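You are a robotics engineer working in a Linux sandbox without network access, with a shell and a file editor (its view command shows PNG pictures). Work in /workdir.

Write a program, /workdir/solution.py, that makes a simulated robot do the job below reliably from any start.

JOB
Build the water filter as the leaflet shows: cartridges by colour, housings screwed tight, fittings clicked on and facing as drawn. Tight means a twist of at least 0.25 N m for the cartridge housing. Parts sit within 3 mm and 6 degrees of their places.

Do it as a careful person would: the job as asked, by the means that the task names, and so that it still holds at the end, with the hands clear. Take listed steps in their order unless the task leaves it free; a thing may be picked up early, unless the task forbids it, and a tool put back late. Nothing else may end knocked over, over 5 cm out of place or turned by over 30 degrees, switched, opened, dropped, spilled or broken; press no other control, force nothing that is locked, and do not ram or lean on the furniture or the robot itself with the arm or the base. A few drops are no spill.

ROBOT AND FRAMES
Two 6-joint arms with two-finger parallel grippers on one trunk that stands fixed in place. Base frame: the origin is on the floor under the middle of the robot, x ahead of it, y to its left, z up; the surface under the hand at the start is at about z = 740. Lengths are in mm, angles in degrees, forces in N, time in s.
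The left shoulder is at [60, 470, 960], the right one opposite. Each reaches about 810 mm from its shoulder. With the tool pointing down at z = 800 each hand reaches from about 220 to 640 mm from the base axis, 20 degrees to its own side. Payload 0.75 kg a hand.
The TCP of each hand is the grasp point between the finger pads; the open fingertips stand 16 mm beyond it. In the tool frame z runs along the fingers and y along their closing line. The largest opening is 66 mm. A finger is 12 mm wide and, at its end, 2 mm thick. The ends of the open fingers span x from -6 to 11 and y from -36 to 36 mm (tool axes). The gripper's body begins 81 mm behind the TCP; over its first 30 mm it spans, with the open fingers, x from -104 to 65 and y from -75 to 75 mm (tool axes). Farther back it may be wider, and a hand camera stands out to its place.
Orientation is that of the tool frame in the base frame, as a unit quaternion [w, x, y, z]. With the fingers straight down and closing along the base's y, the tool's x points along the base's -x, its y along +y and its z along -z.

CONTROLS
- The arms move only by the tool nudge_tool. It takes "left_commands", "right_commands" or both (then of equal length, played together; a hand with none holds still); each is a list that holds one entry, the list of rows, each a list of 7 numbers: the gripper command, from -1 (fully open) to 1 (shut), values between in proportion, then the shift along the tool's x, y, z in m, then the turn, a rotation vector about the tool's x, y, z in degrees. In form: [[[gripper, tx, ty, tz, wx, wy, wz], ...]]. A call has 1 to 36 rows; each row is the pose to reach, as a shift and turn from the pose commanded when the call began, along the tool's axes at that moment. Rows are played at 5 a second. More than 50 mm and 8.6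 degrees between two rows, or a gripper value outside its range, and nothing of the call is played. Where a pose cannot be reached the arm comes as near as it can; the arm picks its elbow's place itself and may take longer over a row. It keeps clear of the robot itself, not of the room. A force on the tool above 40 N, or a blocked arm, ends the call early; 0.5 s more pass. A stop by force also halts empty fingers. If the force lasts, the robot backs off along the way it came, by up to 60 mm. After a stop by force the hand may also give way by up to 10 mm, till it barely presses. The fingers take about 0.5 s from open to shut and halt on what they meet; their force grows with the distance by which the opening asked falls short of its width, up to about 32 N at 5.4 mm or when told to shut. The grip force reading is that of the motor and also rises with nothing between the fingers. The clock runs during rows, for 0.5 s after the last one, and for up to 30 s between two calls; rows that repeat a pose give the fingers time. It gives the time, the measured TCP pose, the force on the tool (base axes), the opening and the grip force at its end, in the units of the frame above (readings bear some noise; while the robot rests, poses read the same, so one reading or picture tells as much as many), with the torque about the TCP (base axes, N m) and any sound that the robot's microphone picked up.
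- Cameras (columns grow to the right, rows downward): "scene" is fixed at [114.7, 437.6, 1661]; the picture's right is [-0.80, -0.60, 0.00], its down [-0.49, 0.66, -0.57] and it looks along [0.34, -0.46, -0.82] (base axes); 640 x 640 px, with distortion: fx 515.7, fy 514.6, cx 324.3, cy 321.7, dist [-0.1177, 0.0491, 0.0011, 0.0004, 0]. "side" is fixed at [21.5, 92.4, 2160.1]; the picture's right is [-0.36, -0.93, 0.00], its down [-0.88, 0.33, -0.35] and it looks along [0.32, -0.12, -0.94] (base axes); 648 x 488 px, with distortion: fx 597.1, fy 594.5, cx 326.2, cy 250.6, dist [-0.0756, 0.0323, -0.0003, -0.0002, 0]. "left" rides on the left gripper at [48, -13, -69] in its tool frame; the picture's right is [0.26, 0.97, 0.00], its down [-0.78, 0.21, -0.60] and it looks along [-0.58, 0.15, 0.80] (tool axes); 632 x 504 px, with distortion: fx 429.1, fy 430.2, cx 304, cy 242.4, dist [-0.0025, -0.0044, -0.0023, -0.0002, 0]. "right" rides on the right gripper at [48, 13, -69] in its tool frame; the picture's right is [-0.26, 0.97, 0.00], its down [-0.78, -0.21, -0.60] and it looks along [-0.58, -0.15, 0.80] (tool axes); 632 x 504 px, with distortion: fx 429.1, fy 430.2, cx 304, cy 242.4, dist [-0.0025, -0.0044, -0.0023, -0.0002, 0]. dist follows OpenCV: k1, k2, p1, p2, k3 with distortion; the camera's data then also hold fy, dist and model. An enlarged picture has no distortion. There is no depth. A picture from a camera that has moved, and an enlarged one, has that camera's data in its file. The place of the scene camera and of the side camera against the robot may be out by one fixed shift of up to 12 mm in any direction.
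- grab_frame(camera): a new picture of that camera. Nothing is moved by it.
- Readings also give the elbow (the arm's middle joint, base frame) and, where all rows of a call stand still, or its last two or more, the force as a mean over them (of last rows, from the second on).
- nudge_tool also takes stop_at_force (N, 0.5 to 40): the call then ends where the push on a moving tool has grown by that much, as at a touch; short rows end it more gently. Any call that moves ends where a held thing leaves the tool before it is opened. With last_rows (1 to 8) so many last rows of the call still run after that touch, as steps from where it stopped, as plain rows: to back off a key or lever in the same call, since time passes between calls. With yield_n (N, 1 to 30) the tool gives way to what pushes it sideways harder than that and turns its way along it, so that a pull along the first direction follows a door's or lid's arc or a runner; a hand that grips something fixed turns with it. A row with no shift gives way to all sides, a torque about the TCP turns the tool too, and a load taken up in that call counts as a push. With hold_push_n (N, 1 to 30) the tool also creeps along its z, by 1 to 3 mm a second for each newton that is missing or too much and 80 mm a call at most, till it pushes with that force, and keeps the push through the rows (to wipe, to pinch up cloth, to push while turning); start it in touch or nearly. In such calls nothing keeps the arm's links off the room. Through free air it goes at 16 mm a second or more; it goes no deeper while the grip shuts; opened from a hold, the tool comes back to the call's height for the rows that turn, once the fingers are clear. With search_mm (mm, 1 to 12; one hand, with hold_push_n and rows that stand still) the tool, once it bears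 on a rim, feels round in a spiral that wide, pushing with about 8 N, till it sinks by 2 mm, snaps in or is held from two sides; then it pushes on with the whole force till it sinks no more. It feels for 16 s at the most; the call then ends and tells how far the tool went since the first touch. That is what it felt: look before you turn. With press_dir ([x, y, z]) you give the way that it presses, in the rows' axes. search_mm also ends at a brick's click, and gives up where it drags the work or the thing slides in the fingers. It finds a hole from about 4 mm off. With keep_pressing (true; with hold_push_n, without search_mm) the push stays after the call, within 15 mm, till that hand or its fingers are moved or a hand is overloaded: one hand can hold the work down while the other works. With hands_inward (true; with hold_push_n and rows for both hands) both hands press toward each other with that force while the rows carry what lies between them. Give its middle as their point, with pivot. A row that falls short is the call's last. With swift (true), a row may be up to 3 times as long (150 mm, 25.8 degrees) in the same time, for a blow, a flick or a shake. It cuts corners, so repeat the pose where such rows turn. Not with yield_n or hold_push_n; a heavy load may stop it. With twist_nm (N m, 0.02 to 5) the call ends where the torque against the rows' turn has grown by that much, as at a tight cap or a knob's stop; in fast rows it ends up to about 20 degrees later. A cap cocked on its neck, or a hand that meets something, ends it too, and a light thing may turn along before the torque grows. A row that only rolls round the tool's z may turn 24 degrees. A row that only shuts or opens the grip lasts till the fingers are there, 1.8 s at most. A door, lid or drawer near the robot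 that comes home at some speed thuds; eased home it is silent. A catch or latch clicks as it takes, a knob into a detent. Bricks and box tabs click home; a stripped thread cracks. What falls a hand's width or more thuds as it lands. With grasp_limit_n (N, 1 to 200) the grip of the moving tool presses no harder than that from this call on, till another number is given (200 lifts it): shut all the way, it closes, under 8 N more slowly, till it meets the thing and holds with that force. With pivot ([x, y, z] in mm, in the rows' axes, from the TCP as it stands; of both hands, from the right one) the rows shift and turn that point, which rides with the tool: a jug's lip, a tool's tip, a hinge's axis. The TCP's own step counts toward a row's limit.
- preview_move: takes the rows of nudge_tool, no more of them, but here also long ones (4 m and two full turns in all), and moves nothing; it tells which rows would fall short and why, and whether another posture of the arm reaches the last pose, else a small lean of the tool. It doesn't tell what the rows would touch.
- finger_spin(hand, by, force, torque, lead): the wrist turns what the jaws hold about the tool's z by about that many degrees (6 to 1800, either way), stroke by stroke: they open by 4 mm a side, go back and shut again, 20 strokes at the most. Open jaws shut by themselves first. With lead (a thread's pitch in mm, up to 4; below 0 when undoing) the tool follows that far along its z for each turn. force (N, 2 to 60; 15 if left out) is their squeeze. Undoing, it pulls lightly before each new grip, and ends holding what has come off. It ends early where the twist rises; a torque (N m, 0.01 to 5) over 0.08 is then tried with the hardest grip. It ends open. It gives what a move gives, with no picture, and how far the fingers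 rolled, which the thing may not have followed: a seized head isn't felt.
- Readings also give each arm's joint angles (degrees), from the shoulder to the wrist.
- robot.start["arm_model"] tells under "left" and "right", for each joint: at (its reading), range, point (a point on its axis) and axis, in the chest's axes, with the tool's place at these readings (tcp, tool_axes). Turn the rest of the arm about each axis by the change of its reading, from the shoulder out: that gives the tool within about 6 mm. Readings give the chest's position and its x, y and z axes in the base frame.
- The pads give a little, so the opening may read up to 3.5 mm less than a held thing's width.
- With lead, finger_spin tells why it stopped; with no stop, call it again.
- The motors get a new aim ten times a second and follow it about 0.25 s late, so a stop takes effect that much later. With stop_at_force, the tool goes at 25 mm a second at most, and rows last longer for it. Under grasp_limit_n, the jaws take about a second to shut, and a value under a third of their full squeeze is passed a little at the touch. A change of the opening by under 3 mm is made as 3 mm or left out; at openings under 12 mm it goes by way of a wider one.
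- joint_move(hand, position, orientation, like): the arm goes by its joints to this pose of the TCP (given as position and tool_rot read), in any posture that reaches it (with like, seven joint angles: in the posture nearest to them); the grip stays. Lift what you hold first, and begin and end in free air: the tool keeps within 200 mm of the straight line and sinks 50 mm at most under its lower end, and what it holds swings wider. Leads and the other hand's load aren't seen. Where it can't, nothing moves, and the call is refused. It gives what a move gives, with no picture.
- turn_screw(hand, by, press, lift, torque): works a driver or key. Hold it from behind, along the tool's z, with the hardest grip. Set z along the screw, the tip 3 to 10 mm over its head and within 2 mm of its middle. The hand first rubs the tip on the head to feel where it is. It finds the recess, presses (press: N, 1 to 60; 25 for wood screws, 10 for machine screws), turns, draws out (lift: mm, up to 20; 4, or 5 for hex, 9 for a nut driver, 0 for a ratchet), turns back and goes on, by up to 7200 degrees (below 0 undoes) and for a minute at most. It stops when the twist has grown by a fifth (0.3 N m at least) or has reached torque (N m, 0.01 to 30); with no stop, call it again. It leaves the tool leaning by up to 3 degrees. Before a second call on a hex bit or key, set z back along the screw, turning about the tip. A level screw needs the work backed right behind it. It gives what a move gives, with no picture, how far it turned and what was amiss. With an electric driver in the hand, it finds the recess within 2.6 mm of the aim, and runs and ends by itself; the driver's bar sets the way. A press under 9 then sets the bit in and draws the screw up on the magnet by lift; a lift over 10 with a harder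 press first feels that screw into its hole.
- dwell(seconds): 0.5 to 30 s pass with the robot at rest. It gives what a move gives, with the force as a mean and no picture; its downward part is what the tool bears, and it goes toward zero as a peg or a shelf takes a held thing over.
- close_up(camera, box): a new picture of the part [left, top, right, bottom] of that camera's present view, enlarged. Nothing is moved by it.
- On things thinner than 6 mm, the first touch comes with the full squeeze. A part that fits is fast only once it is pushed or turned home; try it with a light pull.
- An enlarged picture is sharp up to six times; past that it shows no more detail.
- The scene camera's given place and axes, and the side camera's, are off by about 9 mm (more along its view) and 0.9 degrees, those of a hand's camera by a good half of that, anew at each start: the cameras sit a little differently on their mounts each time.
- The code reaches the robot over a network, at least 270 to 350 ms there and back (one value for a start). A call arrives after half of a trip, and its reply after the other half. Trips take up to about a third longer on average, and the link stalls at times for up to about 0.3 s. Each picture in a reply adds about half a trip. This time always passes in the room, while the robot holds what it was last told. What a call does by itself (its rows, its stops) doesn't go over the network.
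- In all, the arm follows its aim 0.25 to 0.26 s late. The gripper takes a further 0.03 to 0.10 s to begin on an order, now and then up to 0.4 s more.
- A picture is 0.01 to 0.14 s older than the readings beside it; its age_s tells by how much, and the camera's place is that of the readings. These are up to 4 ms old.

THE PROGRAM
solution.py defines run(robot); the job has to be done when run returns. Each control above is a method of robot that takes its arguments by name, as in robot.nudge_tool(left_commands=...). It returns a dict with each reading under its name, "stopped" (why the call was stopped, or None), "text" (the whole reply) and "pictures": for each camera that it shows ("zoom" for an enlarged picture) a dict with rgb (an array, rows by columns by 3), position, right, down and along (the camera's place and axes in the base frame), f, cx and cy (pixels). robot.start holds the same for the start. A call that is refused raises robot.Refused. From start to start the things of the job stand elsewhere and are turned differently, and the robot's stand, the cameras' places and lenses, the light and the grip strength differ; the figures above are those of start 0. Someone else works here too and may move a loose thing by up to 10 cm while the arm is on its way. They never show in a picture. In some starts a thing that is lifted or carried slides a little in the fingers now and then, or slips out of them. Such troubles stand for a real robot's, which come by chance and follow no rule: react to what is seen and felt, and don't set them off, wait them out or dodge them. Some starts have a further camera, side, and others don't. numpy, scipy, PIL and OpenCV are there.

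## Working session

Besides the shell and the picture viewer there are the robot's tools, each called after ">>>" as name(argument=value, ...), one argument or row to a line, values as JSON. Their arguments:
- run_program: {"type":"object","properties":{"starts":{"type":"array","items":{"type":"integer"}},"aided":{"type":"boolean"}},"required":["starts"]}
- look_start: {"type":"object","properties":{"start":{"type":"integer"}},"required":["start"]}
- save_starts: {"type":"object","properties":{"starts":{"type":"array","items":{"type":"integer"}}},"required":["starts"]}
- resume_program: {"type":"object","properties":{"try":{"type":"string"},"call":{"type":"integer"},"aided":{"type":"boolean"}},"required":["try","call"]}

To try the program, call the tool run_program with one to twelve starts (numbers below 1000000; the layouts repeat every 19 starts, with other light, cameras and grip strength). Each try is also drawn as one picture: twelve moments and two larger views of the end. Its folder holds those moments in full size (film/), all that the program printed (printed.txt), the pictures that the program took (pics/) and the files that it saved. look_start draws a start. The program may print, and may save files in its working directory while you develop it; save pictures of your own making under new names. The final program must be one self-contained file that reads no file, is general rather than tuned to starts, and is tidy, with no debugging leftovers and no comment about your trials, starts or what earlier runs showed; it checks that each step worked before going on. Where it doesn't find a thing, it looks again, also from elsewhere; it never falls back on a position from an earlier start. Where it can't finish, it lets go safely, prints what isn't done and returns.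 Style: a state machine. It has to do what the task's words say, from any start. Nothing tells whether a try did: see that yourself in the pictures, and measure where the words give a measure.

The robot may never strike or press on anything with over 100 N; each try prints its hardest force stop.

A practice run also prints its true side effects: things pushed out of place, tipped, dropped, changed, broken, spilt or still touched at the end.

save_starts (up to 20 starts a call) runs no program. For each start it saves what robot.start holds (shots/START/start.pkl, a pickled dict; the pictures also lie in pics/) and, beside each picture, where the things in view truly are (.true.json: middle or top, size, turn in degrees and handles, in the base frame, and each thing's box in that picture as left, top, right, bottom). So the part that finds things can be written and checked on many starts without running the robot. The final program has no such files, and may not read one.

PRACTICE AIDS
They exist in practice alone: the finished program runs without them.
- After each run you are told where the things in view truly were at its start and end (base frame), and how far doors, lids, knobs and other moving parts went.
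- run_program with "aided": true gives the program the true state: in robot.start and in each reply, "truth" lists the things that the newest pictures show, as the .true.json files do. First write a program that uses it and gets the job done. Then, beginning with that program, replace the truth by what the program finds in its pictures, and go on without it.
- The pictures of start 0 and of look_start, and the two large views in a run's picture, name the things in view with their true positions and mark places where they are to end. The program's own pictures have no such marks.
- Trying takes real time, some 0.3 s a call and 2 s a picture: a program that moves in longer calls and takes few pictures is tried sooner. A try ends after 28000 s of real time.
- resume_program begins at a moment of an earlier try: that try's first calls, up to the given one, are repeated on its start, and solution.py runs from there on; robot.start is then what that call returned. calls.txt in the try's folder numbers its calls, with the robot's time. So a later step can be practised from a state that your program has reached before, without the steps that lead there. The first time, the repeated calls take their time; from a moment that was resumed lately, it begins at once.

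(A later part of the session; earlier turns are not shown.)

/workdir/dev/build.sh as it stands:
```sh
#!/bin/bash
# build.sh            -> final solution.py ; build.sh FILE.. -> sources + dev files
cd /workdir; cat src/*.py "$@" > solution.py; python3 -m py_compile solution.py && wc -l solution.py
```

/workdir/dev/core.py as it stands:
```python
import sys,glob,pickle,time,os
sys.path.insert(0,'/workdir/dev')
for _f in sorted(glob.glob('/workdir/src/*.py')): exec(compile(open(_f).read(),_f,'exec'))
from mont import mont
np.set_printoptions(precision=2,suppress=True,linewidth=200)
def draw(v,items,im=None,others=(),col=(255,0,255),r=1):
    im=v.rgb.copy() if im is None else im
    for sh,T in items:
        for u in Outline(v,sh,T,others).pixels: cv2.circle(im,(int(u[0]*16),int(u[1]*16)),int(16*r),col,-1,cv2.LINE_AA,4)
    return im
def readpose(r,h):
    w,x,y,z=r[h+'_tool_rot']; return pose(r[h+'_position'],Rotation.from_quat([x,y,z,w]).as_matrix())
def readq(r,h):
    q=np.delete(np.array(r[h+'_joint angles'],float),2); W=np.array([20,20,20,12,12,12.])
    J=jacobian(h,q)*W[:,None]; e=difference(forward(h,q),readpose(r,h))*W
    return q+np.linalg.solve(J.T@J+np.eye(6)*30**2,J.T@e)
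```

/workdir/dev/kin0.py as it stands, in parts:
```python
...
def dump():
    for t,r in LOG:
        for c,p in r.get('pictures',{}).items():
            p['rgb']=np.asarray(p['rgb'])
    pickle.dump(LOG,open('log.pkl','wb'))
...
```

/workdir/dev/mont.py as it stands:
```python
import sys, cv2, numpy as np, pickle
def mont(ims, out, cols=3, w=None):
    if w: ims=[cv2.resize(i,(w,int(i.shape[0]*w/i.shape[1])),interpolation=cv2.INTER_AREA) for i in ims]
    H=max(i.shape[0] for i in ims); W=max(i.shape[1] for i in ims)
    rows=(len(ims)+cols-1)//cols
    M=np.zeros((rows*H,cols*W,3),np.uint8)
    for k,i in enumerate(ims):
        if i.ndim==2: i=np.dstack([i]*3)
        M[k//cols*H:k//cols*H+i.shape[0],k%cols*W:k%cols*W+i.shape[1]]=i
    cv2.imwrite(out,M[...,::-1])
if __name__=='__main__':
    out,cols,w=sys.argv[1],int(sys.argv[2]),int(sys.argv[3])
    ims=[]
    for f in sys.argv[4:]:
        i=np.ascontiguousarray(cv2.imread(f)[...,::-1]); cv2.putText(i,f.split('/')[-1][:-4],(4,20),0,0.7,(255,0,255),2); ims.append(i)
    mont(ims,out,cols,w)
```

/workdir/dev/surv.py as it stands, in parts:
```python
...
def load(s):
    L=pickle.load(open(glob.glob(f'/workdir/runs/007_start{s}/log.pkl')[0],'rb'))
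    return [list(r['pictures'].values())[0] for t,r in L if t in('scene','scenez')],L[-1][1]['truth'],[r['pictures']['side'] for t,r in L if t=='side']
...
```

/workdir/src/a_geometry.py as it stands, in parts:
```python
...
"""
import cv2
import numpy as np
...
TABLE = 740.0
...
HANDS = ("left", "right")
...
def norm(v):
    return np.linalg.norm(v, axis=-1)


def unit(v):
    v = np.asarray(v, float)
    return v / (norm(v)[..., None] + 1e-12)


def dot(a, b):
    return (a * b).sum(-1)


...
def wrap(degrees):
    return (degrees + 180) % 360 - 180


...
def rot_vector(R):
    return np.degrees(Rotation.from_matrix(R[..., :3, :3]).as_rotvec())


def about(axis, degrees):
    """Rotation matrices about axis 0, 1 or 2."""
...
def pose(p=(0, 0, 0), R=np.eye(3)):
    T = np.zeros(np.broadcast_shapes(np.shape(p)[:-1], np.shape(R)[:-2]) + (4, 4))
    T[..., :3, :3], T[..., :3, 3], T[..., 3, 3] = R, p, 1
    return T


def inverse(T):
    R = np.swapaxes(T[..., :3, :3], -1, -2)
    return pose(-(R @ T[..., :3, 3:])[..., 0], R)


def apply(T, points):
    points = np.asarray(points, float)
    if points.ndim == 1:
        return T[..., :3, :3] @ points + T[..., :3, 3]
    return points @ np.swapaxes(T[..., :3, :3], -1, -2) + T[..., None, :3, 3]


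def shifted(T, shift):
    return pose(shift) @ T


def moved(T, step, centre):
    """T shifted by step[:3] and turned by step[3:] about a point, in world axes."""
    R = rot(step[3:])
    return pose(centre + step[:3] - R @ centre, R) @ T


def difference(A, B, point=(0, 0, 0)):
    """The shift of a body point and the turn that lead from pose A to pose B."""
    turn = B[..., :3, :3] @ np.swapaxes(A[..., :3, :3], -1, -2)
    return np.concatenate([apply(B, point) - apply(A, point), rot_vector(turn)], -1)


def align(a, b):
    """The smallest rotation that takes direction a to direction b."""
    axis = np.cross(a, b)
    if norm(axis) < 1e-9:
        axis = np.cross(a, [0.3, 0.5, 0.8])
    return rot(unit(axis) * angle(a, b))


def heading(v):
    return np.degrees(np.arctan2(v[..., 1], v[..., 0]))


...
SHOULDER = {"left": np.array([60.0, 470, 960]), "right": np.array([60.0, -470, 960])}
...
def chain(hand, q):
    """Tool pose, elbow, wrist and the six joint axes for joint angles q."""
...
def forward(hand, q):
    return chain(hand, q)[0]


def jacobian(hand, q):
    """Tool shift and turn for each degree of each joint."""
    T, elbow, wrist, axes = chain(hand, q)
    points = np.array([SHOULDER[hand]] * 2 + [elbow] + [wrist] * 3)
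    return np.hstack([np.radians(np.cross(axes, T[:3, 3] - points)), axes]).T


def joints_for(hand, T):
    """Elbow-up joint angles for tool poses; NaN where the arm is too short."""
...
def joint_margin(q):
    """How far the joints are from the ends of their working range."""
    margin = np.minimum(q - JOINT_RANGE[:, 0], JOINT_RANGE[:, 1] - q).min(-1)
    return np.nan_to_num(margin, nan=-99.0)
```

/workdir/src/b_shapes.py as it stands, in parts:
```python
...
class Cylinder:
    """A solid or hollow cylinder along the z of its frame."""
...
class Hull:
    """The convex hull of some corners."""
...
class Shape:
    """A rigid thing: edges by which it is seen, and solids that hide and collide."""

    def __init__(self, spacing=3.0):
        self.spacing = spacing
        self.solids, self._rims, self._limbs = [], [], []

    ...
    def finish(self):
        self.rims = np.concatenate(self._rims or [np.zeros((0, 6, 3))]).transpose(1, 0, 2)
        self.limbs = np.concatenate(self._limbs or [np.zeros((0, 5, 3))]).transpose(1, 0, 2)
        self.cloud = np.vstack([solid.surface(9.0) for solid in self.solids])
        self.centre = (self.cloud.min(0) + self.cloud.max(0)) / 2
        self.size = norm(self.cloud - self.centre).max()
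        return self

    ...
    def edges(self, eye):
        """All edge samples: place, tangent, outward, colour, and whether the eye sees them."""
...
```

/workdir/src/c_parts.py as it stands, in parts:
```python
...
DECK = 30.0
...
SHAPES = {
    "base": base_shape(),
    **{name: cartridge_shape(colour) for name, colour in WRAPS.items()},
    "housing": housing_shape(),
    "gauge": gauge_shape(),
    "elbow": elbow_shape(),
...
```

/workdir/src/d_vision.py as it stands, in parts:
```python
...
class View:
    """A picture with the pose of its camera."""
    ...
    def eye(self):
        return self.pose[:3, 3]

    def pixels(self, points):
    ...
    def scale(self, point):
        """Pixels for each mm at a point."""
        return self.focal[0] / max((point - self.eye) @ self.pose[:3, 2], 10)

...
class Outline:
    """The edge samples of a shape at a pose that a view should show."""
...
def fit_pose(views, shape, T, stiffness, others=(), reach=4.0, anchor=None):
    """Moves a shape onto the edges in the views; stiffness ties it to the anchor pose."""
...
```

View /workdir/v/a.png

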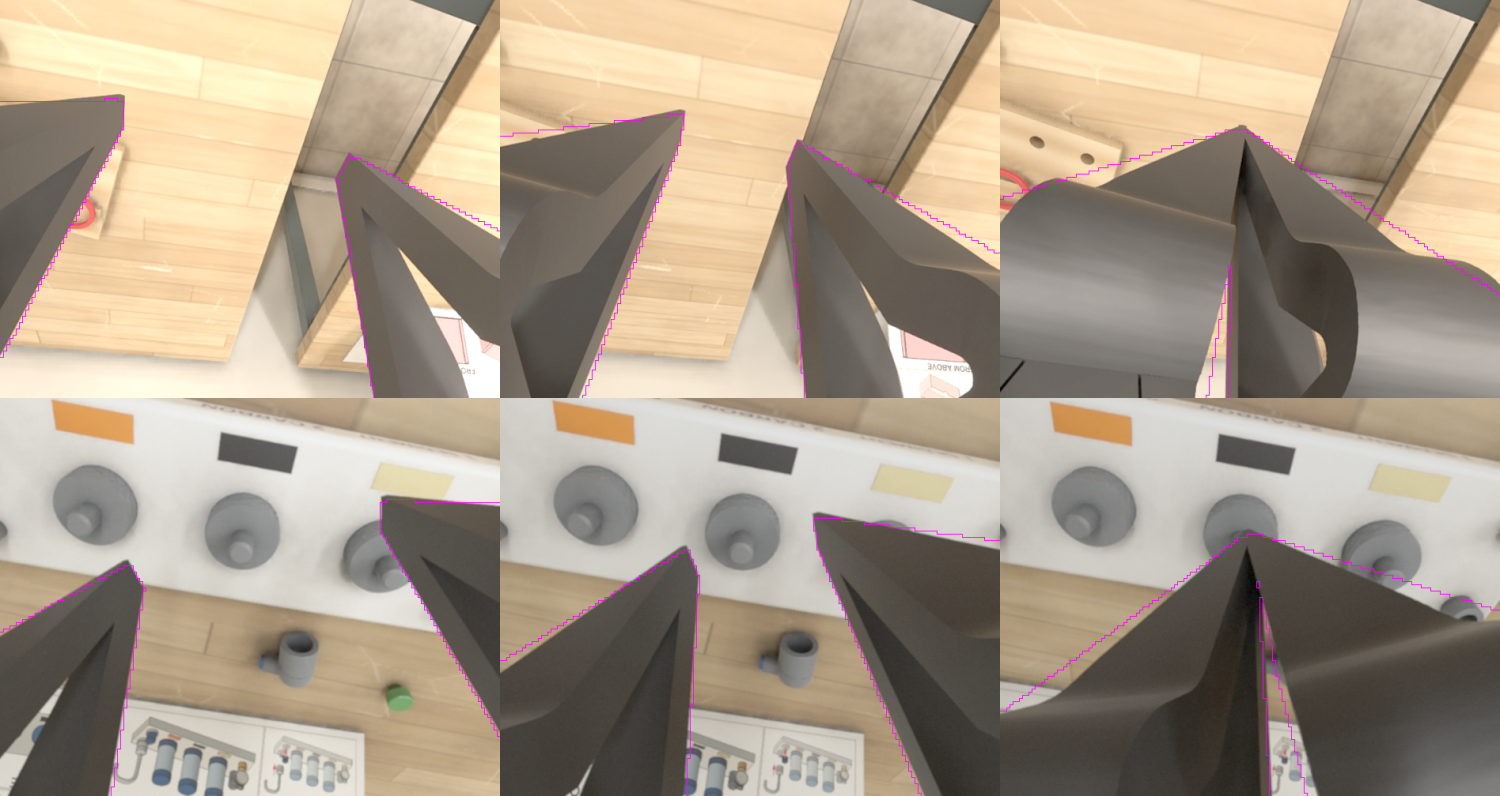

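```bash
cd /workdir && cat >> src/c_parts.py <<'E'


OPEN = 66.0
TIP = np.array([3.0, 0, 16])
FINGER = np.array([(x, y, z) for z, xs, ys in (
    (16.3, (-1, 8), (0, 2)), (-30, (-17, 21), (4,)), (-30, (-9, 13), (25,)), (-47, (-24, 28), (5.5,)),
    (-47, (-20, 24), (28.5,)), (-73, (-24, 28), (8, 28.5))) for x in xs for y in ys])


@lru_cache(None)
def hand_shape(hand, width):
    side = 13 if hand == "right" else -13
    shape = Shape()
    shape.solids = [Hull((FINGER + Y * width / 2) * [1, sign, 1]) for sign in (1, -1)] + [
        Hull.box((-25, 24), (-76, 76), (-100, -73)),
        Hull.box((40, 66), (side - 13, side + 13), (-95, -68)),
        Hull.box((-40, 55), (-24, 24), (-135, -95)),
        Hull.box((-104, -40), (-26, 26), (-140, -95)),
        Cylinder(np.eye(4), 38, -220, -135)]
    return shape.finish()
E
sed -i 's/^import cv2$/from functools import lru_cache\n\nimport cv2/' src/a_geometry.py
cat > src/f_arm.py <<'E'


# ---------------------------------------------------------------- the arms

ERROR_SPREAD = np.array([2.0] * 6 + [4.0] * 3 + [0.5] * 3 + [4.0] * 3 + [0.3] * 3)
JOINT_STIFFNESS = np.array([43, 265, 227, 78, 37, 10.4])


def slack(hand, q):
    """Middle and half width of the band in which each joint rests beside its aim."""
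    T, elbow, wrist, _ = chain(hand, q)
    out = unit((wrist - SHOULDER[hand])[:2])
    sag = (np.array([elbow, wrist, T[:3, 3]]) - SHOULDER[hand])[:, :2] @ out @ [1.1e-3, 1.55e-3, 1.0e-3]
    sag = max(sag, 0.4)
    return np.array([0, sag, 0.35, 0, 0.15, 0]), np.array([0.16, 0.8 * sag, 0.3, 0.1, 0.22, 0.08])


class Arm:
    """One arm: its readings, the errors of these readings, and moves that allow for its friction."""

    def __init__(self, rig, hand):
        self.rig, self.hand = rig, hand
        self.errors = np.zeros(18)
        self.grip, self.limit = -1.0, 200.0
        self.read(rig.robot.start)
        self.aim = self.q - slack(hand, self.q)[0]
        self.mount = inverse(forward(hand, self.q)) @ View(rig.robot.start["pictures"][hand]).given

    def read(self, reply):
        """Takes the joint angles, sharpened by the finer reading of the pose."""
        w, x, y, z = reply[self.hand + "_tool_rot"]
        T = pose(reply[self.hand + "_position"], Rotation.from_quat([x, y, z, w]).as_matrix())
        q = np.delete(np.array(reply[self.hand + "_joint angles"], float), 2)
        weight = np.array([20, 20, 20, 12, 12, 12.0])
        J = jacobian(self.hand, q) * weight[:, None]
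        miss = difference(forward(self.hand, q), T) * weight
        self.q = q + np.linalg.solve(J.T @ J + 900 * np.eye(6), J.T @ miss)
        self.width = reply[self.hand + "_grip_width"]
        self.force = np.array(reply[self.hand + "_contact_force"])
        self.torque = np.array(reply[self.hand + "_ft_torque"])

    def stand(self, errors):
        return moved(np.eye(4), errors[12:], SHOULDER[self.hand])

    def tool_at(self, q, errors=None):
        errors = self.errors if errors is None else errors
        return self.stand(errors) @ forward(self.hand, q + errors[:6])

    def lens(self, errors=None):
        """The pose of the hand's camera in the tool frame."""
        return moved(self.mount, (self.errors if errors is None else errors)[6:12], self.mount[:3, 3])

    def joints(self, T):
        """The joint readings at which the tool truly has these poses."""
        return joints_for(self.hand, inverse(self.stand(self.errors)) @ T) - self.errors[:6]

    @property
    def tool(self):
        return self.tool_at(self.q)

    @property
    def shape(self):
        return hand_shape(self.hand, round(self.width))

    def look(self, at=None, radius=None):
        """A picture from the hand's camera, enlarged about a point if one is given."""
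        view = self.rig.picture(self.hand, self.tool @ self.lens(), at, radius)
        view.pose = self.tool @ self.lens()
        view.screens = [(self.shape, self.tool)]
        view.q = self.q
        return view

    def send(self, aims, **options):
        """Plays joint aims as rows; returns the last reply."""
        for first in range(0, len(aims), 36):
            part = np.array(aims[first:first + 36])
            steps = inverse(forward(self.hand, self.aim)) @ forward(self.hand, part)
            rows = np.c_[np.full(len(part), self.grip), steps[:, :3, 3] / 1000, rot_vector(steps)]
            reply = self.rig.call("nudge_tool", **{self.hand + "_commands": [rows.tolist()]}, **options)
            self.aim = part[-1]
            if reply["stopped"]:
                self.aim = self.q - slack(self.hand, self.q)[0]
                break
        return reply

    def follow(self, path, pace=35.0, push=None, rest=1, free=True, **options):
        """Goes through joint readings, each aim set past the friction; push adds a wrench at the end."""
        middle, half = slack(self.hand, self.q)
        side = np.clip((self.aim + middle - self.q) / half, -1, 1)
        aims, last = [self.aim], self.q

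        def head_for(q, extra=0.0):
            middle, half = slack(self.hand, q)
            aim = q - middle + half * side + extra
            step = difference(forward(self.hand, aims[-1]), forward(self.hand, aim))
            count = max(norm(step[:3]) / 40, norm(step[3:]) / 7, abs(aim - aims[-1]).max() / 7,
                        norm(difference(forward(self.hand, last), forward(self.hand, q))[:3]) / pace)
            aims.extend(np.linspace(aims[-1], aim, int(count) + 2)[1:])

        for index, q in enumerate(path):
            side = np.where(abs(q - last) > 0.05, np.sign(q - last), side)
            moving = abs(q - last) > 0.05
            if index == 0:
                head_for(last)
            head_for(q)
            last = q
        if push is not None:
            J = jacobian(self.hand, last) * np.r_[[0.18 / np.pi] * 3, 1, 1, 1][:, None]
            for share in (0.33, 0.66, 1):
                head_for(last, share * np.degrees(J.T @ push / JOINT_STIFFNESS))
        reply = self.send(aims[1:] + aims[-1:] * rest, **options)
        if free and push is None and not reply["stopped"]:
            middle, half = slack(self.hand, self.q)
            found = (self.aim + middle - self.q) / half
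            self.aim = self.aim + 0.6 * half * (np.where(moving, side, np.clip(found, -1, 1)) - found)
        return reply

    def line(self, T, step=8.0):
        """Joint readings along the straight way to a tool pose."""
        start = self.tool
        way = difference(start, T)
        count = int(max(norm(way[:3]) / step, norm(way[3:]) / 5)) + 1
        return self.joints(np.array([moved(start, way * k / count, start[:3, 3]) for k in range(1, count + 1)]))

    def glide(self, T, step=8.0, **options):
        return self.follow(self.line(T, step), **options)

    def settle(self, T, point=TIP, within=(0.6, 1.2), tries=6):
        """Brings the tool to a pose, until a point of it is within (level, height) of its place."""
        for _ in range(tries):
            miss = difference(self.tool, T, point)
            if norm(miss[:2]) < within[0] and abs(miss[2]) < within[1] and norm(miss[3:]) < 0.8:
                return True
            self.glide(T)
        return False

    def jaws(self, width, limit=None, rows=3):
        self.grip = float(np.clip(1 - 2 * width / OPEN, -1, 1))
        self.limit = self.limit if limit is None else limit
        return self.send([self.aim] * rows, grasp_limit_n=self.limit)


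class Rig:
    """The robot, with both arms kept up to date by every reply."""

    def __init__(self, robot):
        self.robot = robot
        self.arms = {hand: Arm(self, hand) for hand in HANDS}
        self.cameras = {name: View(picture) for name, picture in robot.start["pictures"].items()}

    def call(self, control, **arguments):
        reply = getattr(self.robot, control)(**arguments)
        for arm in self.arms.values():
            if arm.hand + "_position" in reply:
                arm.read(reply)
        return reply

    def picture(self, camera, T, at=None, radius=None):
        """A new picture of a camera that has pose T: whole, or the part round a point."""
        whole = self.cameras[camera]
        whole.pose = T
        if at is not None:
            half = whole.size / whole.size.min() * max(radius * whole.scale(at), whole.size.min() / 12)
            if half[0] < 0.42 * whole.size[0]:
                middle = np.clip(whole.pixels(at), half, whole.size - half)
                box = np.r_[middle - half, middle + half].round().astype(int).tolist()
                return View(self.call("close_up", camera=camera, box=box)["pictures"]["zoom"])
        return View(self.call("grab_frame", camera=camera)["pictures"][camera])
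E
cat > dev/t.py <<'E'
from core import *
L=pickle.load(open('runs/008_start1/log.pkl','rb'))
for kk in range(5):
    q=[x for x in L if x[0]==kk][0][2]['right']; print(slack('right',q)[0][1])
L=pickle.load(open('runs/006_start1/log.pkl','rb')); print(L[0][1].keys(), L[0][1]['pictures']['zoom'].keys()); print(L[-1][1]['pictures']['right']['right'].tolist() if hasattr(L[-1][1]['pictures']['right']['right'],'tolist') else L[-1][1]['pictures']['right']['right'])
print(len(hand_shape('left',66).cloud))
E
python3 dev/t.py; sed -n 1,30p dev/e4.py | grep -n "close_up\|keep" 
```

```text
1.4146263330214284
1.7438425358276828
0.842571517748516
1.7292628659477731
1.1629464272899723
dict_keys(['stopped', 'text', 'time', 'left_position', 'left_tool_rot', 'left_contact_force', 'left_mean force', 'left_ft_torque', 'left_grip_width', 'left_grip_force', 'left_joint angles', 'left_elbow', 'right_position', 'right_tool_rot', 'right_contact_force', 'right_mean force', 'right_ft_torque', 'right_grip_width', 'right_grip_force', 'right_joint angles', 'right_elbow', 'chest position', 'chest axes', 'pictures']) dict_keys(['position', 'right', 'down', 'along', 'f', 'cx', 'cy', 'age_s', 'rgb'])
[-0.2649, 0.9642, -0.0112]
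1062
5:    r['pictures']['zoom']=robot.close_up(camera=h,box=[int(max(0,u-s*1.25)),int(max(0,v-s)),int(min(632,u+s*1.25)),int(min(504,v+s))])['pictures']['zoom']
25:                keep((h,name),zoom_at(robot,h,r,P,dict(faucet=75,hl=70,hs=65,resin=50,sed=50,seal=45,stand=40).get(name,25))); az.append(a)
```

```bash
cd /workdir && cat > src/e_search.py <<'E'


class Evidence:
    """Maps of a view, about a pixel to the mm, of where it has edges of each direction."""

    def __init__(self, view, at):
        self.view = view
        self.zoom = min(1.0, 1.1 / view.scale(at))
        image = cv2.resize(view.image, None, fx=self.zoom, fy=self.zoom, interpolation=cv2.INTER_AREA)
        image = cv2.GaussianBlur(image, (0, 0), 0.6)
        self.height, self.width = image.shape[:2]
        gx, gy = (cv2.Sobel(image, cv2.CV_32F, *order) / 4 for order in ((1, 0), (0, 1)))
        xx, xy, yy = dot(gx, gx), dot(gx, gy), dot(gy, gy)
        strength = np.minimum(np.sqrt(xx + yy) * 160 / (image.mean(2) + 40) / 30, 1)
        direction = np.arctan2(2 * xy, xx - yy)
        disc = cv2.getStructuringElement(cv2.MORPH_ELLIPSE, (5, 5))
        maps = [strength * np.maximum(np.cos(direction - k * np.pi / 6), 0) ** 3 for k in range(12)]
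        self.edges = np.stack([cv2.dilate(m.astype(np.float32), disc) for m in maps])

    def scores(self, shape, T, shifts, others=()):
        """How well the shape fits at pose T after each of the level shifts."""
        outline = Outline(self.view, shape, T, others)
        if len(outline) < 12:
            return np.zeros(len(shifts))
        pick = np.unique(np.linspace(0, len(outline) - 1, 90).astype(int))
        pixels, normals = outline.pixels[pick], outline.normals[pick]
        rates = np.stack([self.view.pixels(outline.points[pick] + e) - pixels for e in (X, Y)])
        at = ((pixels + np.tensordot(shifts, rates, 1) + 0.5) * self.zoom).astype(int)
        column, row = np.clip(at[..., 0], 0, self.width - 1), np.clip(at[..., 1], 0, self.height - 1)
        direction = np.round(heading(normals) / 15).astype(int) % 12
        return self.edges[direction, row, column].mean(1)


def grid(reach, spacing):
    steps = np.arange(-round(reach / spacing), round(reach / spacing) + 1) * spacing
    return np.stack(np.meshgrid(steps, steps), -1).reshape(-1, 2).astype(float)


def turned(T, degrees, point=(0, 0, 0)):
    """Pose T turned about the vertical through a point of its body."""
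    return moved(T, np.r_[0, 0, 0, 0, 0, degrees], apply(T, point))


def search(view, shape, T, reach, turns=(0,), others=(), count=3):
    """The likeliest poses of a shape, shifted level and turned from T, best first."""
    evidence, shifts = Evidence(view, apply(T, shape.centre)), grid(reach, 2.5)
    poses = [turned(T, degrees, shape.centre) for degrees in turns]
    scores = np.array([evidence.scores(shape, P, shifts, others) for P in poses])
    found = []
    for _ in range(count):
        turn, shift = np.unravel_index(scores.argmax(), scores.shape)
        found.append((scores[turn, shift], shifted(poses[turn], np.r_[shifts[shift], 0])))
        scores[:, norm(shifts - shifts[shift]) < 8] = -1
    return found
E
cat > src/g_calibration.py <<'E'


# ---------------------------------------------------------------- calibration

def viewpoints(arm, target, distances, tilts):
    """Joint readings at which the hand's camera sees a point just beyond the fingertips."""
    lens = arm.lens()
    sight = lens[:3, :3] @ unit([0, -0.25, 1])
    tilt, azimuth, roll, distance = (a.ravel() for a in np.meshgrid(
        tilts, np.arange(0, 360, 30), np.arange(0, 360, 30), distances))
    R = about(2, azimuth) @ about(1, 180 - tilt) @ about(2, roll) @ align(sight, Z)
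    q = arm.joints(pose(target - R @ lens[:3, 3] - (R @ sight) * distance[:, None], R))
    return q[joint_margin(q) > 6]


def solve_errors(arms, sights, base):
    """Fits the errors of the arms and the base's place to sights (arm, joints, base as seen, weight)."""
    centre = SHAPES["base"].centre

    def placed(x):
        return moved(base, np.r_[x[-3:-1], 0, 0, 0, x[-1]], base[:3, 3])

    def residuals(x):
        errors = dict(zip(HANDS, x[:36].reshape(2, 18)))
        rows = [x[:36] / np.tile(ERROR_SPREAD, 2), x[36:] / 30]
        for arm, q, seen, weight in sights:
            camera = arm.tool_at(q, errors[arm.hand]) @ arm.lens(errors[arm.hand])
            rows.append(weight @ difference(camera @ seen, placed(x), centre))
        return np.concatenate(rows)

    start = np.r_[arms["left"].errors, arms["right"].errors, 0, 0, 0]
    result = least_squares(residuals, start, loss="soft_l1", f_scale=2.5, max_nfev=12)
    for hand, errors in zip(HANDS, result.x[:36].reshape(2, 18)):
        arms[hand].errors = errors
    return placed(result.x), result.fun[39:].reshape(-1, 6)


def sight_weight(information):
    spread = np.linalg.inv(information + 1e-4 * np.eye(6)) + np.diag([0.25] * 3 + [0.08] * 3) ** 2
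    return np.linalg.cholesky(np.linalg.inv(spread)).T
E
cat > dev/x0.py <<'E'

# ---- experiment helpers
import pickle, os, time
np.set_printoptions(precision=1,suppress=True,linewidth=200)
LOGF=open('log.txt','a')
def log(*a): print(*a,file=LOGF,flush=True)
def draw(v,items,im=None,others=(),col=(255,0,255),r=1):
    im=v.rgb.copy() if im is None else im
    for sh,T in items:
        for u in Outline(v,sh,T,others).pixels: cv2.circle(im,(int(u[0]*16),int(u[1]*16)),int(16*r),col,-1,cv2.LINE_AA,4)
    return im
NP=[0]
def save(v,items=(),name=''):
    cv2.imwrite(f'p{NP[0]:02d}{name}.png',draw(v,items)[...,::-1]); NP[0]+=1
class Counted:
    def __init__(s,robot,n=0): s.r=robot; s.n=n; s.start=robot.start; s.Refused=robot.Refused
    def __getattr__(s,k):
        def f(**a):
            r=getattr(s.r,k)(**a); s.n+=1; s.last=r; return r
        return f
def truth_pose(robot,name,k=0):
    t=[t for t in robot.start['truth'] if name in t['name']][k]; return t
def raised(q,d): return q-np.array([0,d,0,0,0,0])
def hop(arm,q,lift=15):
    a=raised(arm.q,lift); b=raised(q,lift); arm.follow([a,b,q])
def calibrate(rig,base):
    sights=[]; S=SHAPES['base']; rng=np.random.default_rng(0)
    for h in HANDS:
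        arm=rig.arms[h]; home=arm.q
        other=rig.arms['left' if h=='right' else 'right']; other.follow([np.array([20,-25,105,0,90,10.])])
        near=base[:3,3]+unit(SHOULDER[h]-base[:3,3])*[50,50,0]+Z*30
        Q=viewpoints(arm,near,[250,320],[10,25,40,52]); T=forward(h,Q)
        Q=Q[(T[:,2,3]>TABLE+165)&(T[:,0,3]<600)&(Q[:,4]>20)&(abs(Q[:,5])<130)&(abs(Q[:,3])<100)]
        W=np.array([2,2,1.5,1,1,.6]); ch=[Q[norm((Q-arm.q)*W).argmin()]]
        for i in range(7): ch.append(Q[np.min([norm((Q-c)*W) for c in ch],0).argmax()])
        todo=ch
        while todo:
            q=todo.pop(int(np.argmin([abs(c-arm.q).max() for c in todo]))); hop(arm,q,8); v=arm.look()
            n=sum(s[0] is arm for s in sights)
            fs=[fit_pose([v],S,T,np.ones(6)*.02,reach=8) for sc,T in search(v,S,base,50 if n<3 else 20,np.arange(-8,9,2),count=3 if n<3 else 1)]
            f=max(fs,key=lambda f:f.quality); f=fit_pose([v],S,f.pose,np.ones(6)*.001,reach=4)
            log(h,q,'fit',[round(g.quality,2) for g in fs],round(f.quality,2),round(f.seen,2),difference(base,f.pose))
            if f.quality>.7:
                sights.append((arm,v.q,inverse(v.pose)@f.pose,sight_weight(f.information))); base,res=solve_errors(rig.arms,sights,base)
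        log(res.round(1).std(0),arm.errors)
    return base,sights
def checkpoint(rig,name,**k):
    pickle.dump(dict(n=rig.robot.n,arms={h:{n:v for n,v in a.__dict__.items() if n!='rig'} for h,a in rig.arms.items()},cams=rig.cameras,**k),open(name+'.pkl','wb')); log('CHECKPOINT',name,rig.robot.n); print('CHECKPOINT',name,rig.robot.n)
def restore(robot,path):
    d=pickle.load(open(path,'rb')); rig=Rig.__new__(Rig); rig.robot=Counted(robot,d['n']); rig.cameras=d['cams']; rig.arms={}
    for h in HANDS:
        a=Arm.__new__(Arm); a.__dict__=dict(d['arms'][h],rig=rig); rig.arms[h]=a
    return rig,d
E
cat > dev/x1.py <<'E'
def run(robot):
    rig=Rig(Counted(robot)); t=truth_pose(robot,'base'); base=pose([*t['centre'][:2],TABLE],about(2,t['yaw']))
    base,sights=calibrate(rig,base); log(base[:3,3],heading(base[:3,0]),t)
    checkpoint(rig,'cal',base=base,truth=robot.start['truth'])
E
dev/build.sh dev/x0.py dev/x1.py
```

```text
911 solution.py
```

>>> run_program(
  starts=[1],
  aided=true,
)

```text
start 1: the program crashed; ended at 49 s after 17 calls; force stops 0; side effects: none; picture: runs/009_start1/film.png
truly, at the start (base frame, mm): water filter base middle [475.0, -112.0, 770.0], turned -86.0 degrees; housing seal middle [562.0, 333.0, 766.0], turned -103.0 degrees; sediment cartridge middle [334.0, 100.0, 782.0], turned 41.0 degrees; cartridge plug middle [616.0, 71.0, 750.0], turned 173.0 degrees; housing seal middle [547.0, 267.0, 766.0], turned -103.0 degrees; carbon cartridge middle [278.0, 32.0, 782.0], turned -9.0 degrees; cartridge plug middle [395.0, 271.0, 750.0], turned 67.0 degrees; housing seal middle [531.0, 201.0, 766.0], turned -103.0 degrees; resin cartridge middle [367.0, 174.0, 782.0], turned -112.0 degrees; cartridge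 plug middle [351.0, -23.0, 750.0], turned -143.0 degrees; inlet strainer middle [307.0, 203.0, 751.0], turned -156.0 degrees; chrome collar middle [320.0, -436.0, 744.0], turned 66.0 degrees; chrome collar middle [290.0, -268.0, 744.0], turned -60.0 degrees; cartridge housing middle [603.0, -371.0, 768.0], turned -92.0 degrees; cartridge housing middle [655.0, -497.0, 768.0], turned -160.0 degrees; cartridge housing middle [502.0, -347.0, 796.0], turned -96.0 degrees
truly, at the end (base frame, mm): water filter base middle [475.0, -112.0, 770.0], turned -86.0 degrees; housing seal middle [562.0, 333.0, 766.0], turned -103.0 degrees; sediment cartridge middle [334.0, 100.0, 782.0], turned 41.0 degrees; cartridge plug middle [616.0, 71.0, 750.0], turned 173.0 degrees; housing seal middle [547.0, 267.0, 766.0], turned -103.0 degrees; carbon cartridge middle [278.0, 32.0, 782.0], turned -9.0 degrees; cartridge plug middle [395.0, 271.0, 750.0], turned 67.0 degrees; housing seal middle [531.0, 201.0, 766.0], turned -103.0 degrees; resin cartridge middle [367.0, 174.0, 782.0], turned -112.0 degrees; cartridge plug middle [351.0, -23.0, 750.0], turned -143.0 degrees; inlet strainer middle [307.0, 203.0, 751.0], turned -156.0 degrees; chrome collar middle [320.0, -436.0, 744.0], turned 66.0 degrees; chrome collar middle [290.0, -268.0, 744.0], turned -60.0 degrees; cartridge housing middle [603.0, -371.0, 768.0], turned -92.0 degrees; cartridge housing middle [655.0, -497.0, 768.0], turned -160.0 degrees; cartridge housing middle [502.0, -347.0, 796.0], turned -96.0 degrees
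Traceback (most recent call last):
  File "solution.py", line 910, in run
    base,sights=calibrate(rig,base); log(base[:3,3],heading(base[:3,0]),t)
                ~~~~~~~~~^^^^^^^^^^
  File "solution.py", line 899, in calibrate
    log(res.round(1).std(0),arm.errors)
        ^^^
UnboundLocalError: cannot access local variable 'res' where it is not associated with a value
```

```bash
cd /workdir && cat runs/009_start1/log.txt; ls runs/009_start1/pics | head -30; python3 dev/mont.py v/a.png 4 450 runs/009_start1/pics/*left.png
```

```text
left [61.8 25.6 74.5 -5.  61.8 31.4] fit [0.0, 0.0, 0.0] 0.0 0.0 [-50. -50.   0.   0.   0.  -8.]
left [ 64.8  11.6 118.5 -78.6  25.9  -7.8] fit [0.0, 0.0, 0.0] 0.0 0.0 [-50. -50.   0.   0.   0.  -8.]
left [  77.6   56.7   26.   -47.2   91.5 -104.9] fit [0.0, 0.0, 0.0] 0.0 0.0 [-50. -50.   0.   0.   0.  -8.]
left [  88.4   38.9   88.   -83.4   63.1 -109.7] fit [0.0, 0.0, 0.0] 0.0 0.0 [-50. -50.   0.   0.   0.  -8.]
left [  30.2   56.3   28.8   29.8   88.4 -116.2] fit [0.0, 0.0, 0.0] 0.0 0.0 [-50. -50.   0.   0.   0.  -8.]
left [ 33.7  17.5 119.1  94.7  43.4 -24. ] fit [0.0, 0.0, 0.0] 0.0 0.0 [-50. -50.   0.   0.   0.  -8.]
left [19.8 52.1 61.8 73.4 76.  91. ] fit [0.0, 0.0, 0.0] 0.0 0.0 [-50. -50.   0.   0.   0.  -8.]
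left [ 52.1  51.3  35.   10.9  74.3 109. ] fit [0.0, 0.0, 0.0] 0.0 0.0 [-50. -50.   0.   0.   0.  -8.]
000_left.json
000_left.png
000_right.json
000_right.png
000_scene.json
000_scene.png
000_side.json
000_side.png
004_left.json
004_left.png
007_left.json
007_left.png
010_left.json
010_left.png
012_left.json
012_left.png
016_left.json
016_left.png
019_left.json
019_left.png
022_left.json
022_left.png
024_left.json
024_left.png
```

View /workdir/v/a.png

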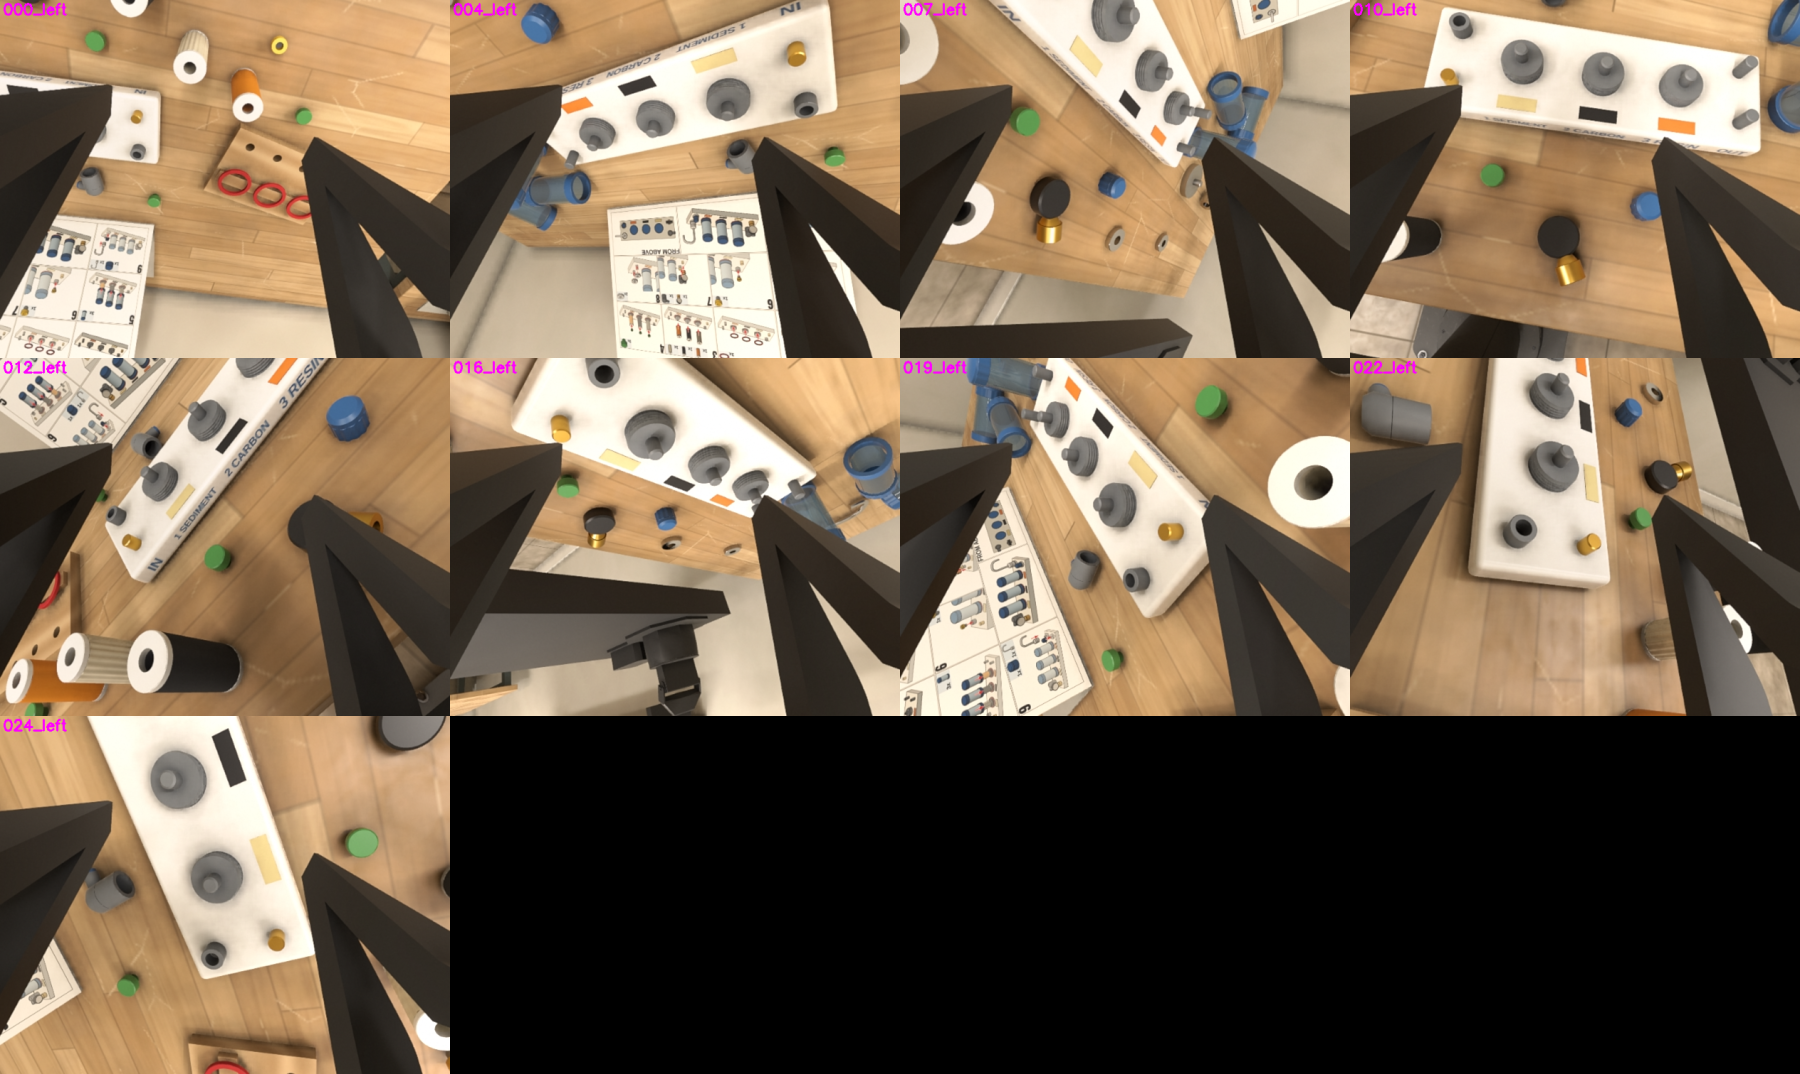

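```bash
cd /workdir && python3 - <<'E'
s=open('src/c_parts.py').read()
i=s.index('@lru_cache(None)\ndef hand_shape')
s=s[:i]+'''@lru_cache(None)
def fingers_shape(width):
    return Shape(solids=[Hull((FINGER + Y * width / 2) * [1, sign, 1]) for sign in (1, -1)]).finish()


@lru_cache(None)
def hand_shape(hand, width):
    side = 13 if hand == "right" else -13
    return Shape(solids=fingers_shape(width).solids + [
        Hull.box((-25, 24), (-76, 76), (-100, -73)),
        Hull.box((40, 66), (side - 13, side + 13), (-95, -68)),
        Hull.box((-40, 55), (-24, 24), (-135, -95)),
        Hull.box((-104, -40), (-26, 26), (-140, -95)),
        Cylinder(np.eye(4), 38, -220, -135)]).finish()
'''
open('src/c_parts.py','w').write(s)
s=open('src/b_shapes.py').read()
s=s.replace('''spacing=3.0):
        self.spacing = spacing
        self.solids, self._rims, self._limbs = [], [], []''','''spacing=3.0, solids=()):
        self.spacing = spacing
        self.solids, self._rims, self._limbs = list(solids), [], []''')
open('src/b_shapes.py','w').write(s)
s=open('src/f_arm.py').read()
s=s.replace("view.screens = [(self.shape, self.tool)]","view.screens = [(fingers_shape(round(self.width)), self.tool)]")
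open('src/f_arm.py','w').write(s)
E
cat > dev/t.py <<'E'
from core import *
import json
S=SHAPES['base']; base=pose([475,-112,740],about(2,-86))
for f in sorted(glob.glob('runs/009_start1/pics/0*left.json'))[1:]:
    p=json.load(open(f)); p['rgb']=cv2.imread(f[:-4]+'png')[...,::-1]; v=View(p)
    t0=time.time(); c=search(v,S,base,50,np.arange(-8,9,2)); t1=time.time()
    fs=[fit_pose([v],S,T,np.ones(6)*.02,reach=8) for sc,T in c]; g=max(fs,key=lambda f:f.quality); g=fit_pose([v],S,g.pose,np.ones(6)*.001)
    print([round(float(s),2) for s,T in c],[round(float(f.quality),2) for f in fs],round(g.quality,2),difference(base,g.pose),round(t1-t0,2),round(time.time()-t1,2))
E
python3 dev/t.py; dev/build.sh dev/x0.py dev/x1.py
```

```text
[0.56, 0.54, 0.5] [0.92, 0.48, 0.5] 0.92 [  0.13  15.55 -12.09   0.48   2.95   3.73] 0.11 0.09
[0.86, 0.71, 0.7] [0.94, 0.48, 0.94] 0.94 [21.54 15.99 -4.12 -1.57  1.28  4.51] 0.1 0.09
[0.73, 0.56, 0.53] [0.91, 0.7, 0.42] 0.91 [  4.37  11.13 -10.28  -1.38   1.15   2.87] 0.09 0.1
[0.72, 0.68, 0.58] [0.98, 0.54, 0.43] 0.98 [15.33 19.66 -6.87 -1.91  1.28  3.32] 0.09 0.09
[0.79, 0.64, 0.58] [0.82, 0.76, 0.46] 0.82 [-1.23 -3.42  4.24 -0.76  2.99  2.67] 0.1 0.1
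[0.84, 0.67, 0.62] [0.95, 0.95, 0.52] 0.95 [ 6.41 -2.3   2.1  -1.74  3.64  1.97] 0.11 0.1
[0.6, 0.56, 0.55] [0.38, 0.87, 0.62] 0.87 [-0.46 -5.4  12.68 -1.88  4.11  1.39] 0.1 0.1
[0.93, 0.65, 0.59] [0.88, 0.88, 0.89] 0.88 [-3.65  6.73 -6.66  0.07  2.96  2.65] 0.07 0.09
914 solution.py
```

```bash
cd /workdir && cat >> dev/x0.py <<'E'
DOWN=np.diag([-1.,1,-1])
def toolR(az,lean,roll=0): return about(2,az)@about(1,-lean)@DOWN@about(2,roll)
def grasp(P,h,az,lean=0,flip=0,pad=(3,0,10)):
    R=toolR(az,lean,180*flip); return pose(apply(P,Z*h)-R@np.array(pad,float),R)
def back(T,d): return shifted(T,-T[:3,2]*d)
def up(T,d): return shifted(T,Z*d)
def az_of(arm,p): return heading(p-SHOULDER[arm.hand])
ONTABLE=np.array([.01,.01,2,50,50,.01])
def refine(arm,kind,P,reach=15,turns=(0,),others=(),name=''):
    S=SHAPES[kind]; v=arm.look()
    f=max([fit_pose([v],S,T,ONTABLE,others) for sc,T in search(v,S,P,reach,turns,others)],key=lambda f:f.quality)
    log('refine',kind,round(f.quality,2),round(f.seen,2),difference(P,f.pose)); save(v,[(S,f.pose)],kind); return f.pose
def state(arm,tag,r=None,ref=None,point=TIP):
    r=r or arm.rig.robot.last
    extra=[l for l in r['text'].split('\n') if not l.startswith(('left','right','time','chest'))]
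    log(tag,'' if ref is None else difference(ref,arm.tool,point),'F',arm.force,'M',np.round(arm.torque*100),'w',arm.width,r[arm.hand+'_grip_force'],r['stopped'] or '',*extra)
def inhand(arm,kind,H,base,others=(),stiff=(.2,.2,.2,.1,.1,.1)):
    S=SHAPES[kind]; v=arm.look(); P=arm.tool@H
    f=fit_pose([v],S,P,np.array(stiff,float),reach=4); g=fit_pose([v],SHAPES['base'],base,np.array([.1,.1,.1,2,2,.5]),[(S,f.pose),*others],reach=4)
    log('inhand',kind,round(f.quality,2),round(f.seen,2),difference(P,f.pose),'base',round(g.quality,2),round(g.seen,2),difference(base,g.pose))
    save(v,[(S,f.pose),(SHAPES['base'],g.pose)],kind); return inverse(arm.tool)@f.pose,g.pose
def upright(P): return pose(P[:3,3],align(P[:3,2],Z)@P[:3,:3])
def pick(arm,kind,P,h,az,lean=0,flip=0,width=66,limit=200,pad=(3,0,10),turns=(0,)):
    arm.jaws(66); hop(arm,arm.joints(back(grasp(P,h,az,lean,flip,pad),45)),20); P=refine(arm,kind,P,turns=turns)
    if width<66: arm.jaws(width)
    G=grasp(P,h,az,lean,flip,pad); arm.settle(back(G,25)); arm.settle(G); state(arm,'at grasp',ref=G)
    arm.jaws(0,limit,6); state(arm,'closed',ref=G); H=inverse(arm.tool)@P
    arm.glide(up(arm.tool,30)); state(arm,'lifted',ref=G); return H
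def over(arm,H,target,az):
    """tool pose that holds the part upright at target with given azimuth of the tool"""
    P=upright(arm.tool@H); T=P@inverse(H); x=T[:3,1]; d=az+90-heading(x)
    d=wrap(d) if abs(wrap(d))<=90 or True else d
    return pose(target,about(2,d)@P[:3,:3])@inverse(H)
E
cat > dev/x1.py <<'E'
def run(robot):
    rig=Rig(Counted(robot)); t=truth_pose(robot,'base'); base=pose([*t['centre'][:2],TABLE],about(2,t['yaw']))
    base,sights=calibrate(rig,base); log(base[:3,3],heading(base[:3,0]),t)
    checkpoint(rig,'cal',base=base,truth=robot.start['truth'])
    arm=rig.arms['right']; P=pose([502,-347,TABLE]); az=az_of(arm,P[:3,3])
    H=pick(arm,'housing',P,99,az)
    seat=apply(base,[84,0,DECK]); az=az_of(arm,seat)
    hop(arm,arm.joints(over(arm,H,seat+Z*45,az)),12); H,b=inhand(arm,'housing',H,base)
    seat=apply(b,[84,0,DECK]); T=over(arm,H,seat,az); arm.settle(up(T,20),H[:3,3]); state(arm,'hover',ref=T,point=H[:3,3])
    H,b=inhand(arm,'housing',H,base); seat=apply(b,[84,0,DECK]); T=over(arm,H,seat,az); arm.settle(up(T,18),H[:3,3]); state(arm,'hover',ref=T,point=H[:3,3])
    checkpoint(rig,'hover',base=b,H=H,T=T)
    for z in (14,11,8,5,2):
        arm.glide(up(T,z),free=False); state(arm,f'z{z}',ref=T,point=H[:3,3])
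    inhand(arm,'housing',H,base)
    checkpoint(rig,'down',base=b,H=H,T=T)
    for i in range(5):
        arm.follow([arm.joints(turned(up(T,2),-20*(i+1),H[:3,3]))],free=False); state(arm,f'turn{i}',ref=T,point=H[:3,3])
    inhand(arm,'housing',H,base)
    checkpoint(rig,'turned',base=b,H=H,T=T)
    for i in range(3):
        r=rig.call('finger_spin',hand='right',by=360,lead=3,torque=0.35); state(arm,'spin',r,ref=T,point=H[:3,3]); save(arm.look(),[(SHAPES['base'],b)])
E
dev/build.sh dev/x0.py dev/x1.py
```

```text
964 solution.py
```

>>> run_program(
  starts=[1],
  aided=true,
)

```text
start 1: the program crashed; ended at 65 s after 23 calls; force stops 0; side effects: none; picture: runs/010_start1/film.png
truly, at the start (base frame, mm): water filter base middle [475.0, -112.0, 770.0], turned -86.0 degrees; housing seal middle [562.0, 333.0, 766.0], turned -103.0 degrees; sediment cartridge middle [334.0, 100.0, 782.0], turned 41.0 degrees; cartridge plug middle [616.0, 71.0, 750.0], turned 173.0 degrees; housing seal middle [547.0, 267.0, 766.0], turned -103.0 degrees; carbon cartridge middle [278.0, 32.0, 782.0], turned -9.0 degrees; cartridge plug middle [395.0, 271.0, 750.0], turned 67.0 degrees; housing seal middle [531.0, 201.0, 766.0], turned -103.0 degrees; resin cartridge middle [367.0, 174.0, 782.0], turned -112.0 degrees; cartridge plug middle [351.0, -23.0, 750.0], turned -143.0 degrees; inlet strainer middle [307.0, 203.0, 751.0], turned -156.0 degrees; chrome collar middle [320.0, -436.0, 744.0], turned 66.0 degrees; chrome collar middle [290.0, -268.0, 744.0], turned -60.0 degrees; cartridge housing middle [603.0, -371.0, 768.0], turned -92.0 degrees; cartridge housing middle [655.0, -497.0, 768.0], turned -160.0 degrees; cartridge housing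 middle [502.0, -347.0, 796.0], turned -96.0 degrees
truly, at the end (base frame, mm): water filter base middle [475.0, -112.0, 770.0], turned -86.0 degrees; housing seal middle [562.0, 333.0, 766.0], turned -103.0 degrees; sediment cartridge middle [334.0, 100.0, 782.0], turned 41.0 degrees; cartridge plug middle [616.0, 71.0, 750.0], turned 173.0 degrees; housing seal middle [547.0, 267.0, 766.0], turned -103.0 degrees; carbon cartridge middle [278.0, 32.0, 782.0], turned -9.0 degrees; cartridge plug middle [395.0, 271.0, 750.0], turned 67.0 degrees; housing seal middle [531.0, 201.0, 766.0], turned -103.0 degrees; resin cartridge middle [367.0, 174.0, 782.0], turned -112.0 degrees; cartridge plug middle [351.0, -23.0, 750.0], turned -143.0 degrees; inlet strainer middle [307.0, 203.0, 751.0], turned -156.0 degrees; chrome collar middle [320.0, -436.0, 744.0], turned 66.0 degrees; chrome collar middle [290.0, -268.0, 744.0], turned -60.0 degrees; cartridge housing middle [603.0, -371.0, 768.0], turned -92.0 degrees; cartridge housing middle [655.0, -497.0, 768.0], turned -160.0 degrees; cartridge housing middle [502.0, -347.0, 796.0], turned -96.0 degrees
Traceback (most recent call last):
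  File "solution.py", line 946, in run
    base,sights=calibrate(rig,base); log(base[:3,3],heading(base[:3,0]),t)
                ~~~~~~~~~^^^^^^^^^^
  File "solution.py", line 895, in calibrate
    q=todo.pop(int(np.argmin([abs(c-arm.q).max() for c in todo]))); hop(arm,q,8); v=arm.look()
                                                                    ~~~^^^^^^^^^
  File "solution.py", line 882, in hop
    a=raised(arm.q,lift); b=raised(q,lift); arm.follow([a,b,q])
                                            ~~~~~~~~~~^^^^^^^^^
  File "solution.py", line 760, in follow
    reply = self.send(aims[1:] + aims[-1:] * rest, **options)
  File "solution.py", line 728, in send
    reply = self.rig.call("nudge_tool", **{self.hand + "_commands": [rows.tolist()]}, **options)
  File "solution.py", line 801, in call
    reply = getattr(self.robot, control)(**arguments)
  File "solution.py", line 876, in f
    r=getattr(s.r,k)(**a); s.n+=1; s.last=r; return r
Refused: row 4 steps farther than a row can; nothing moved
```

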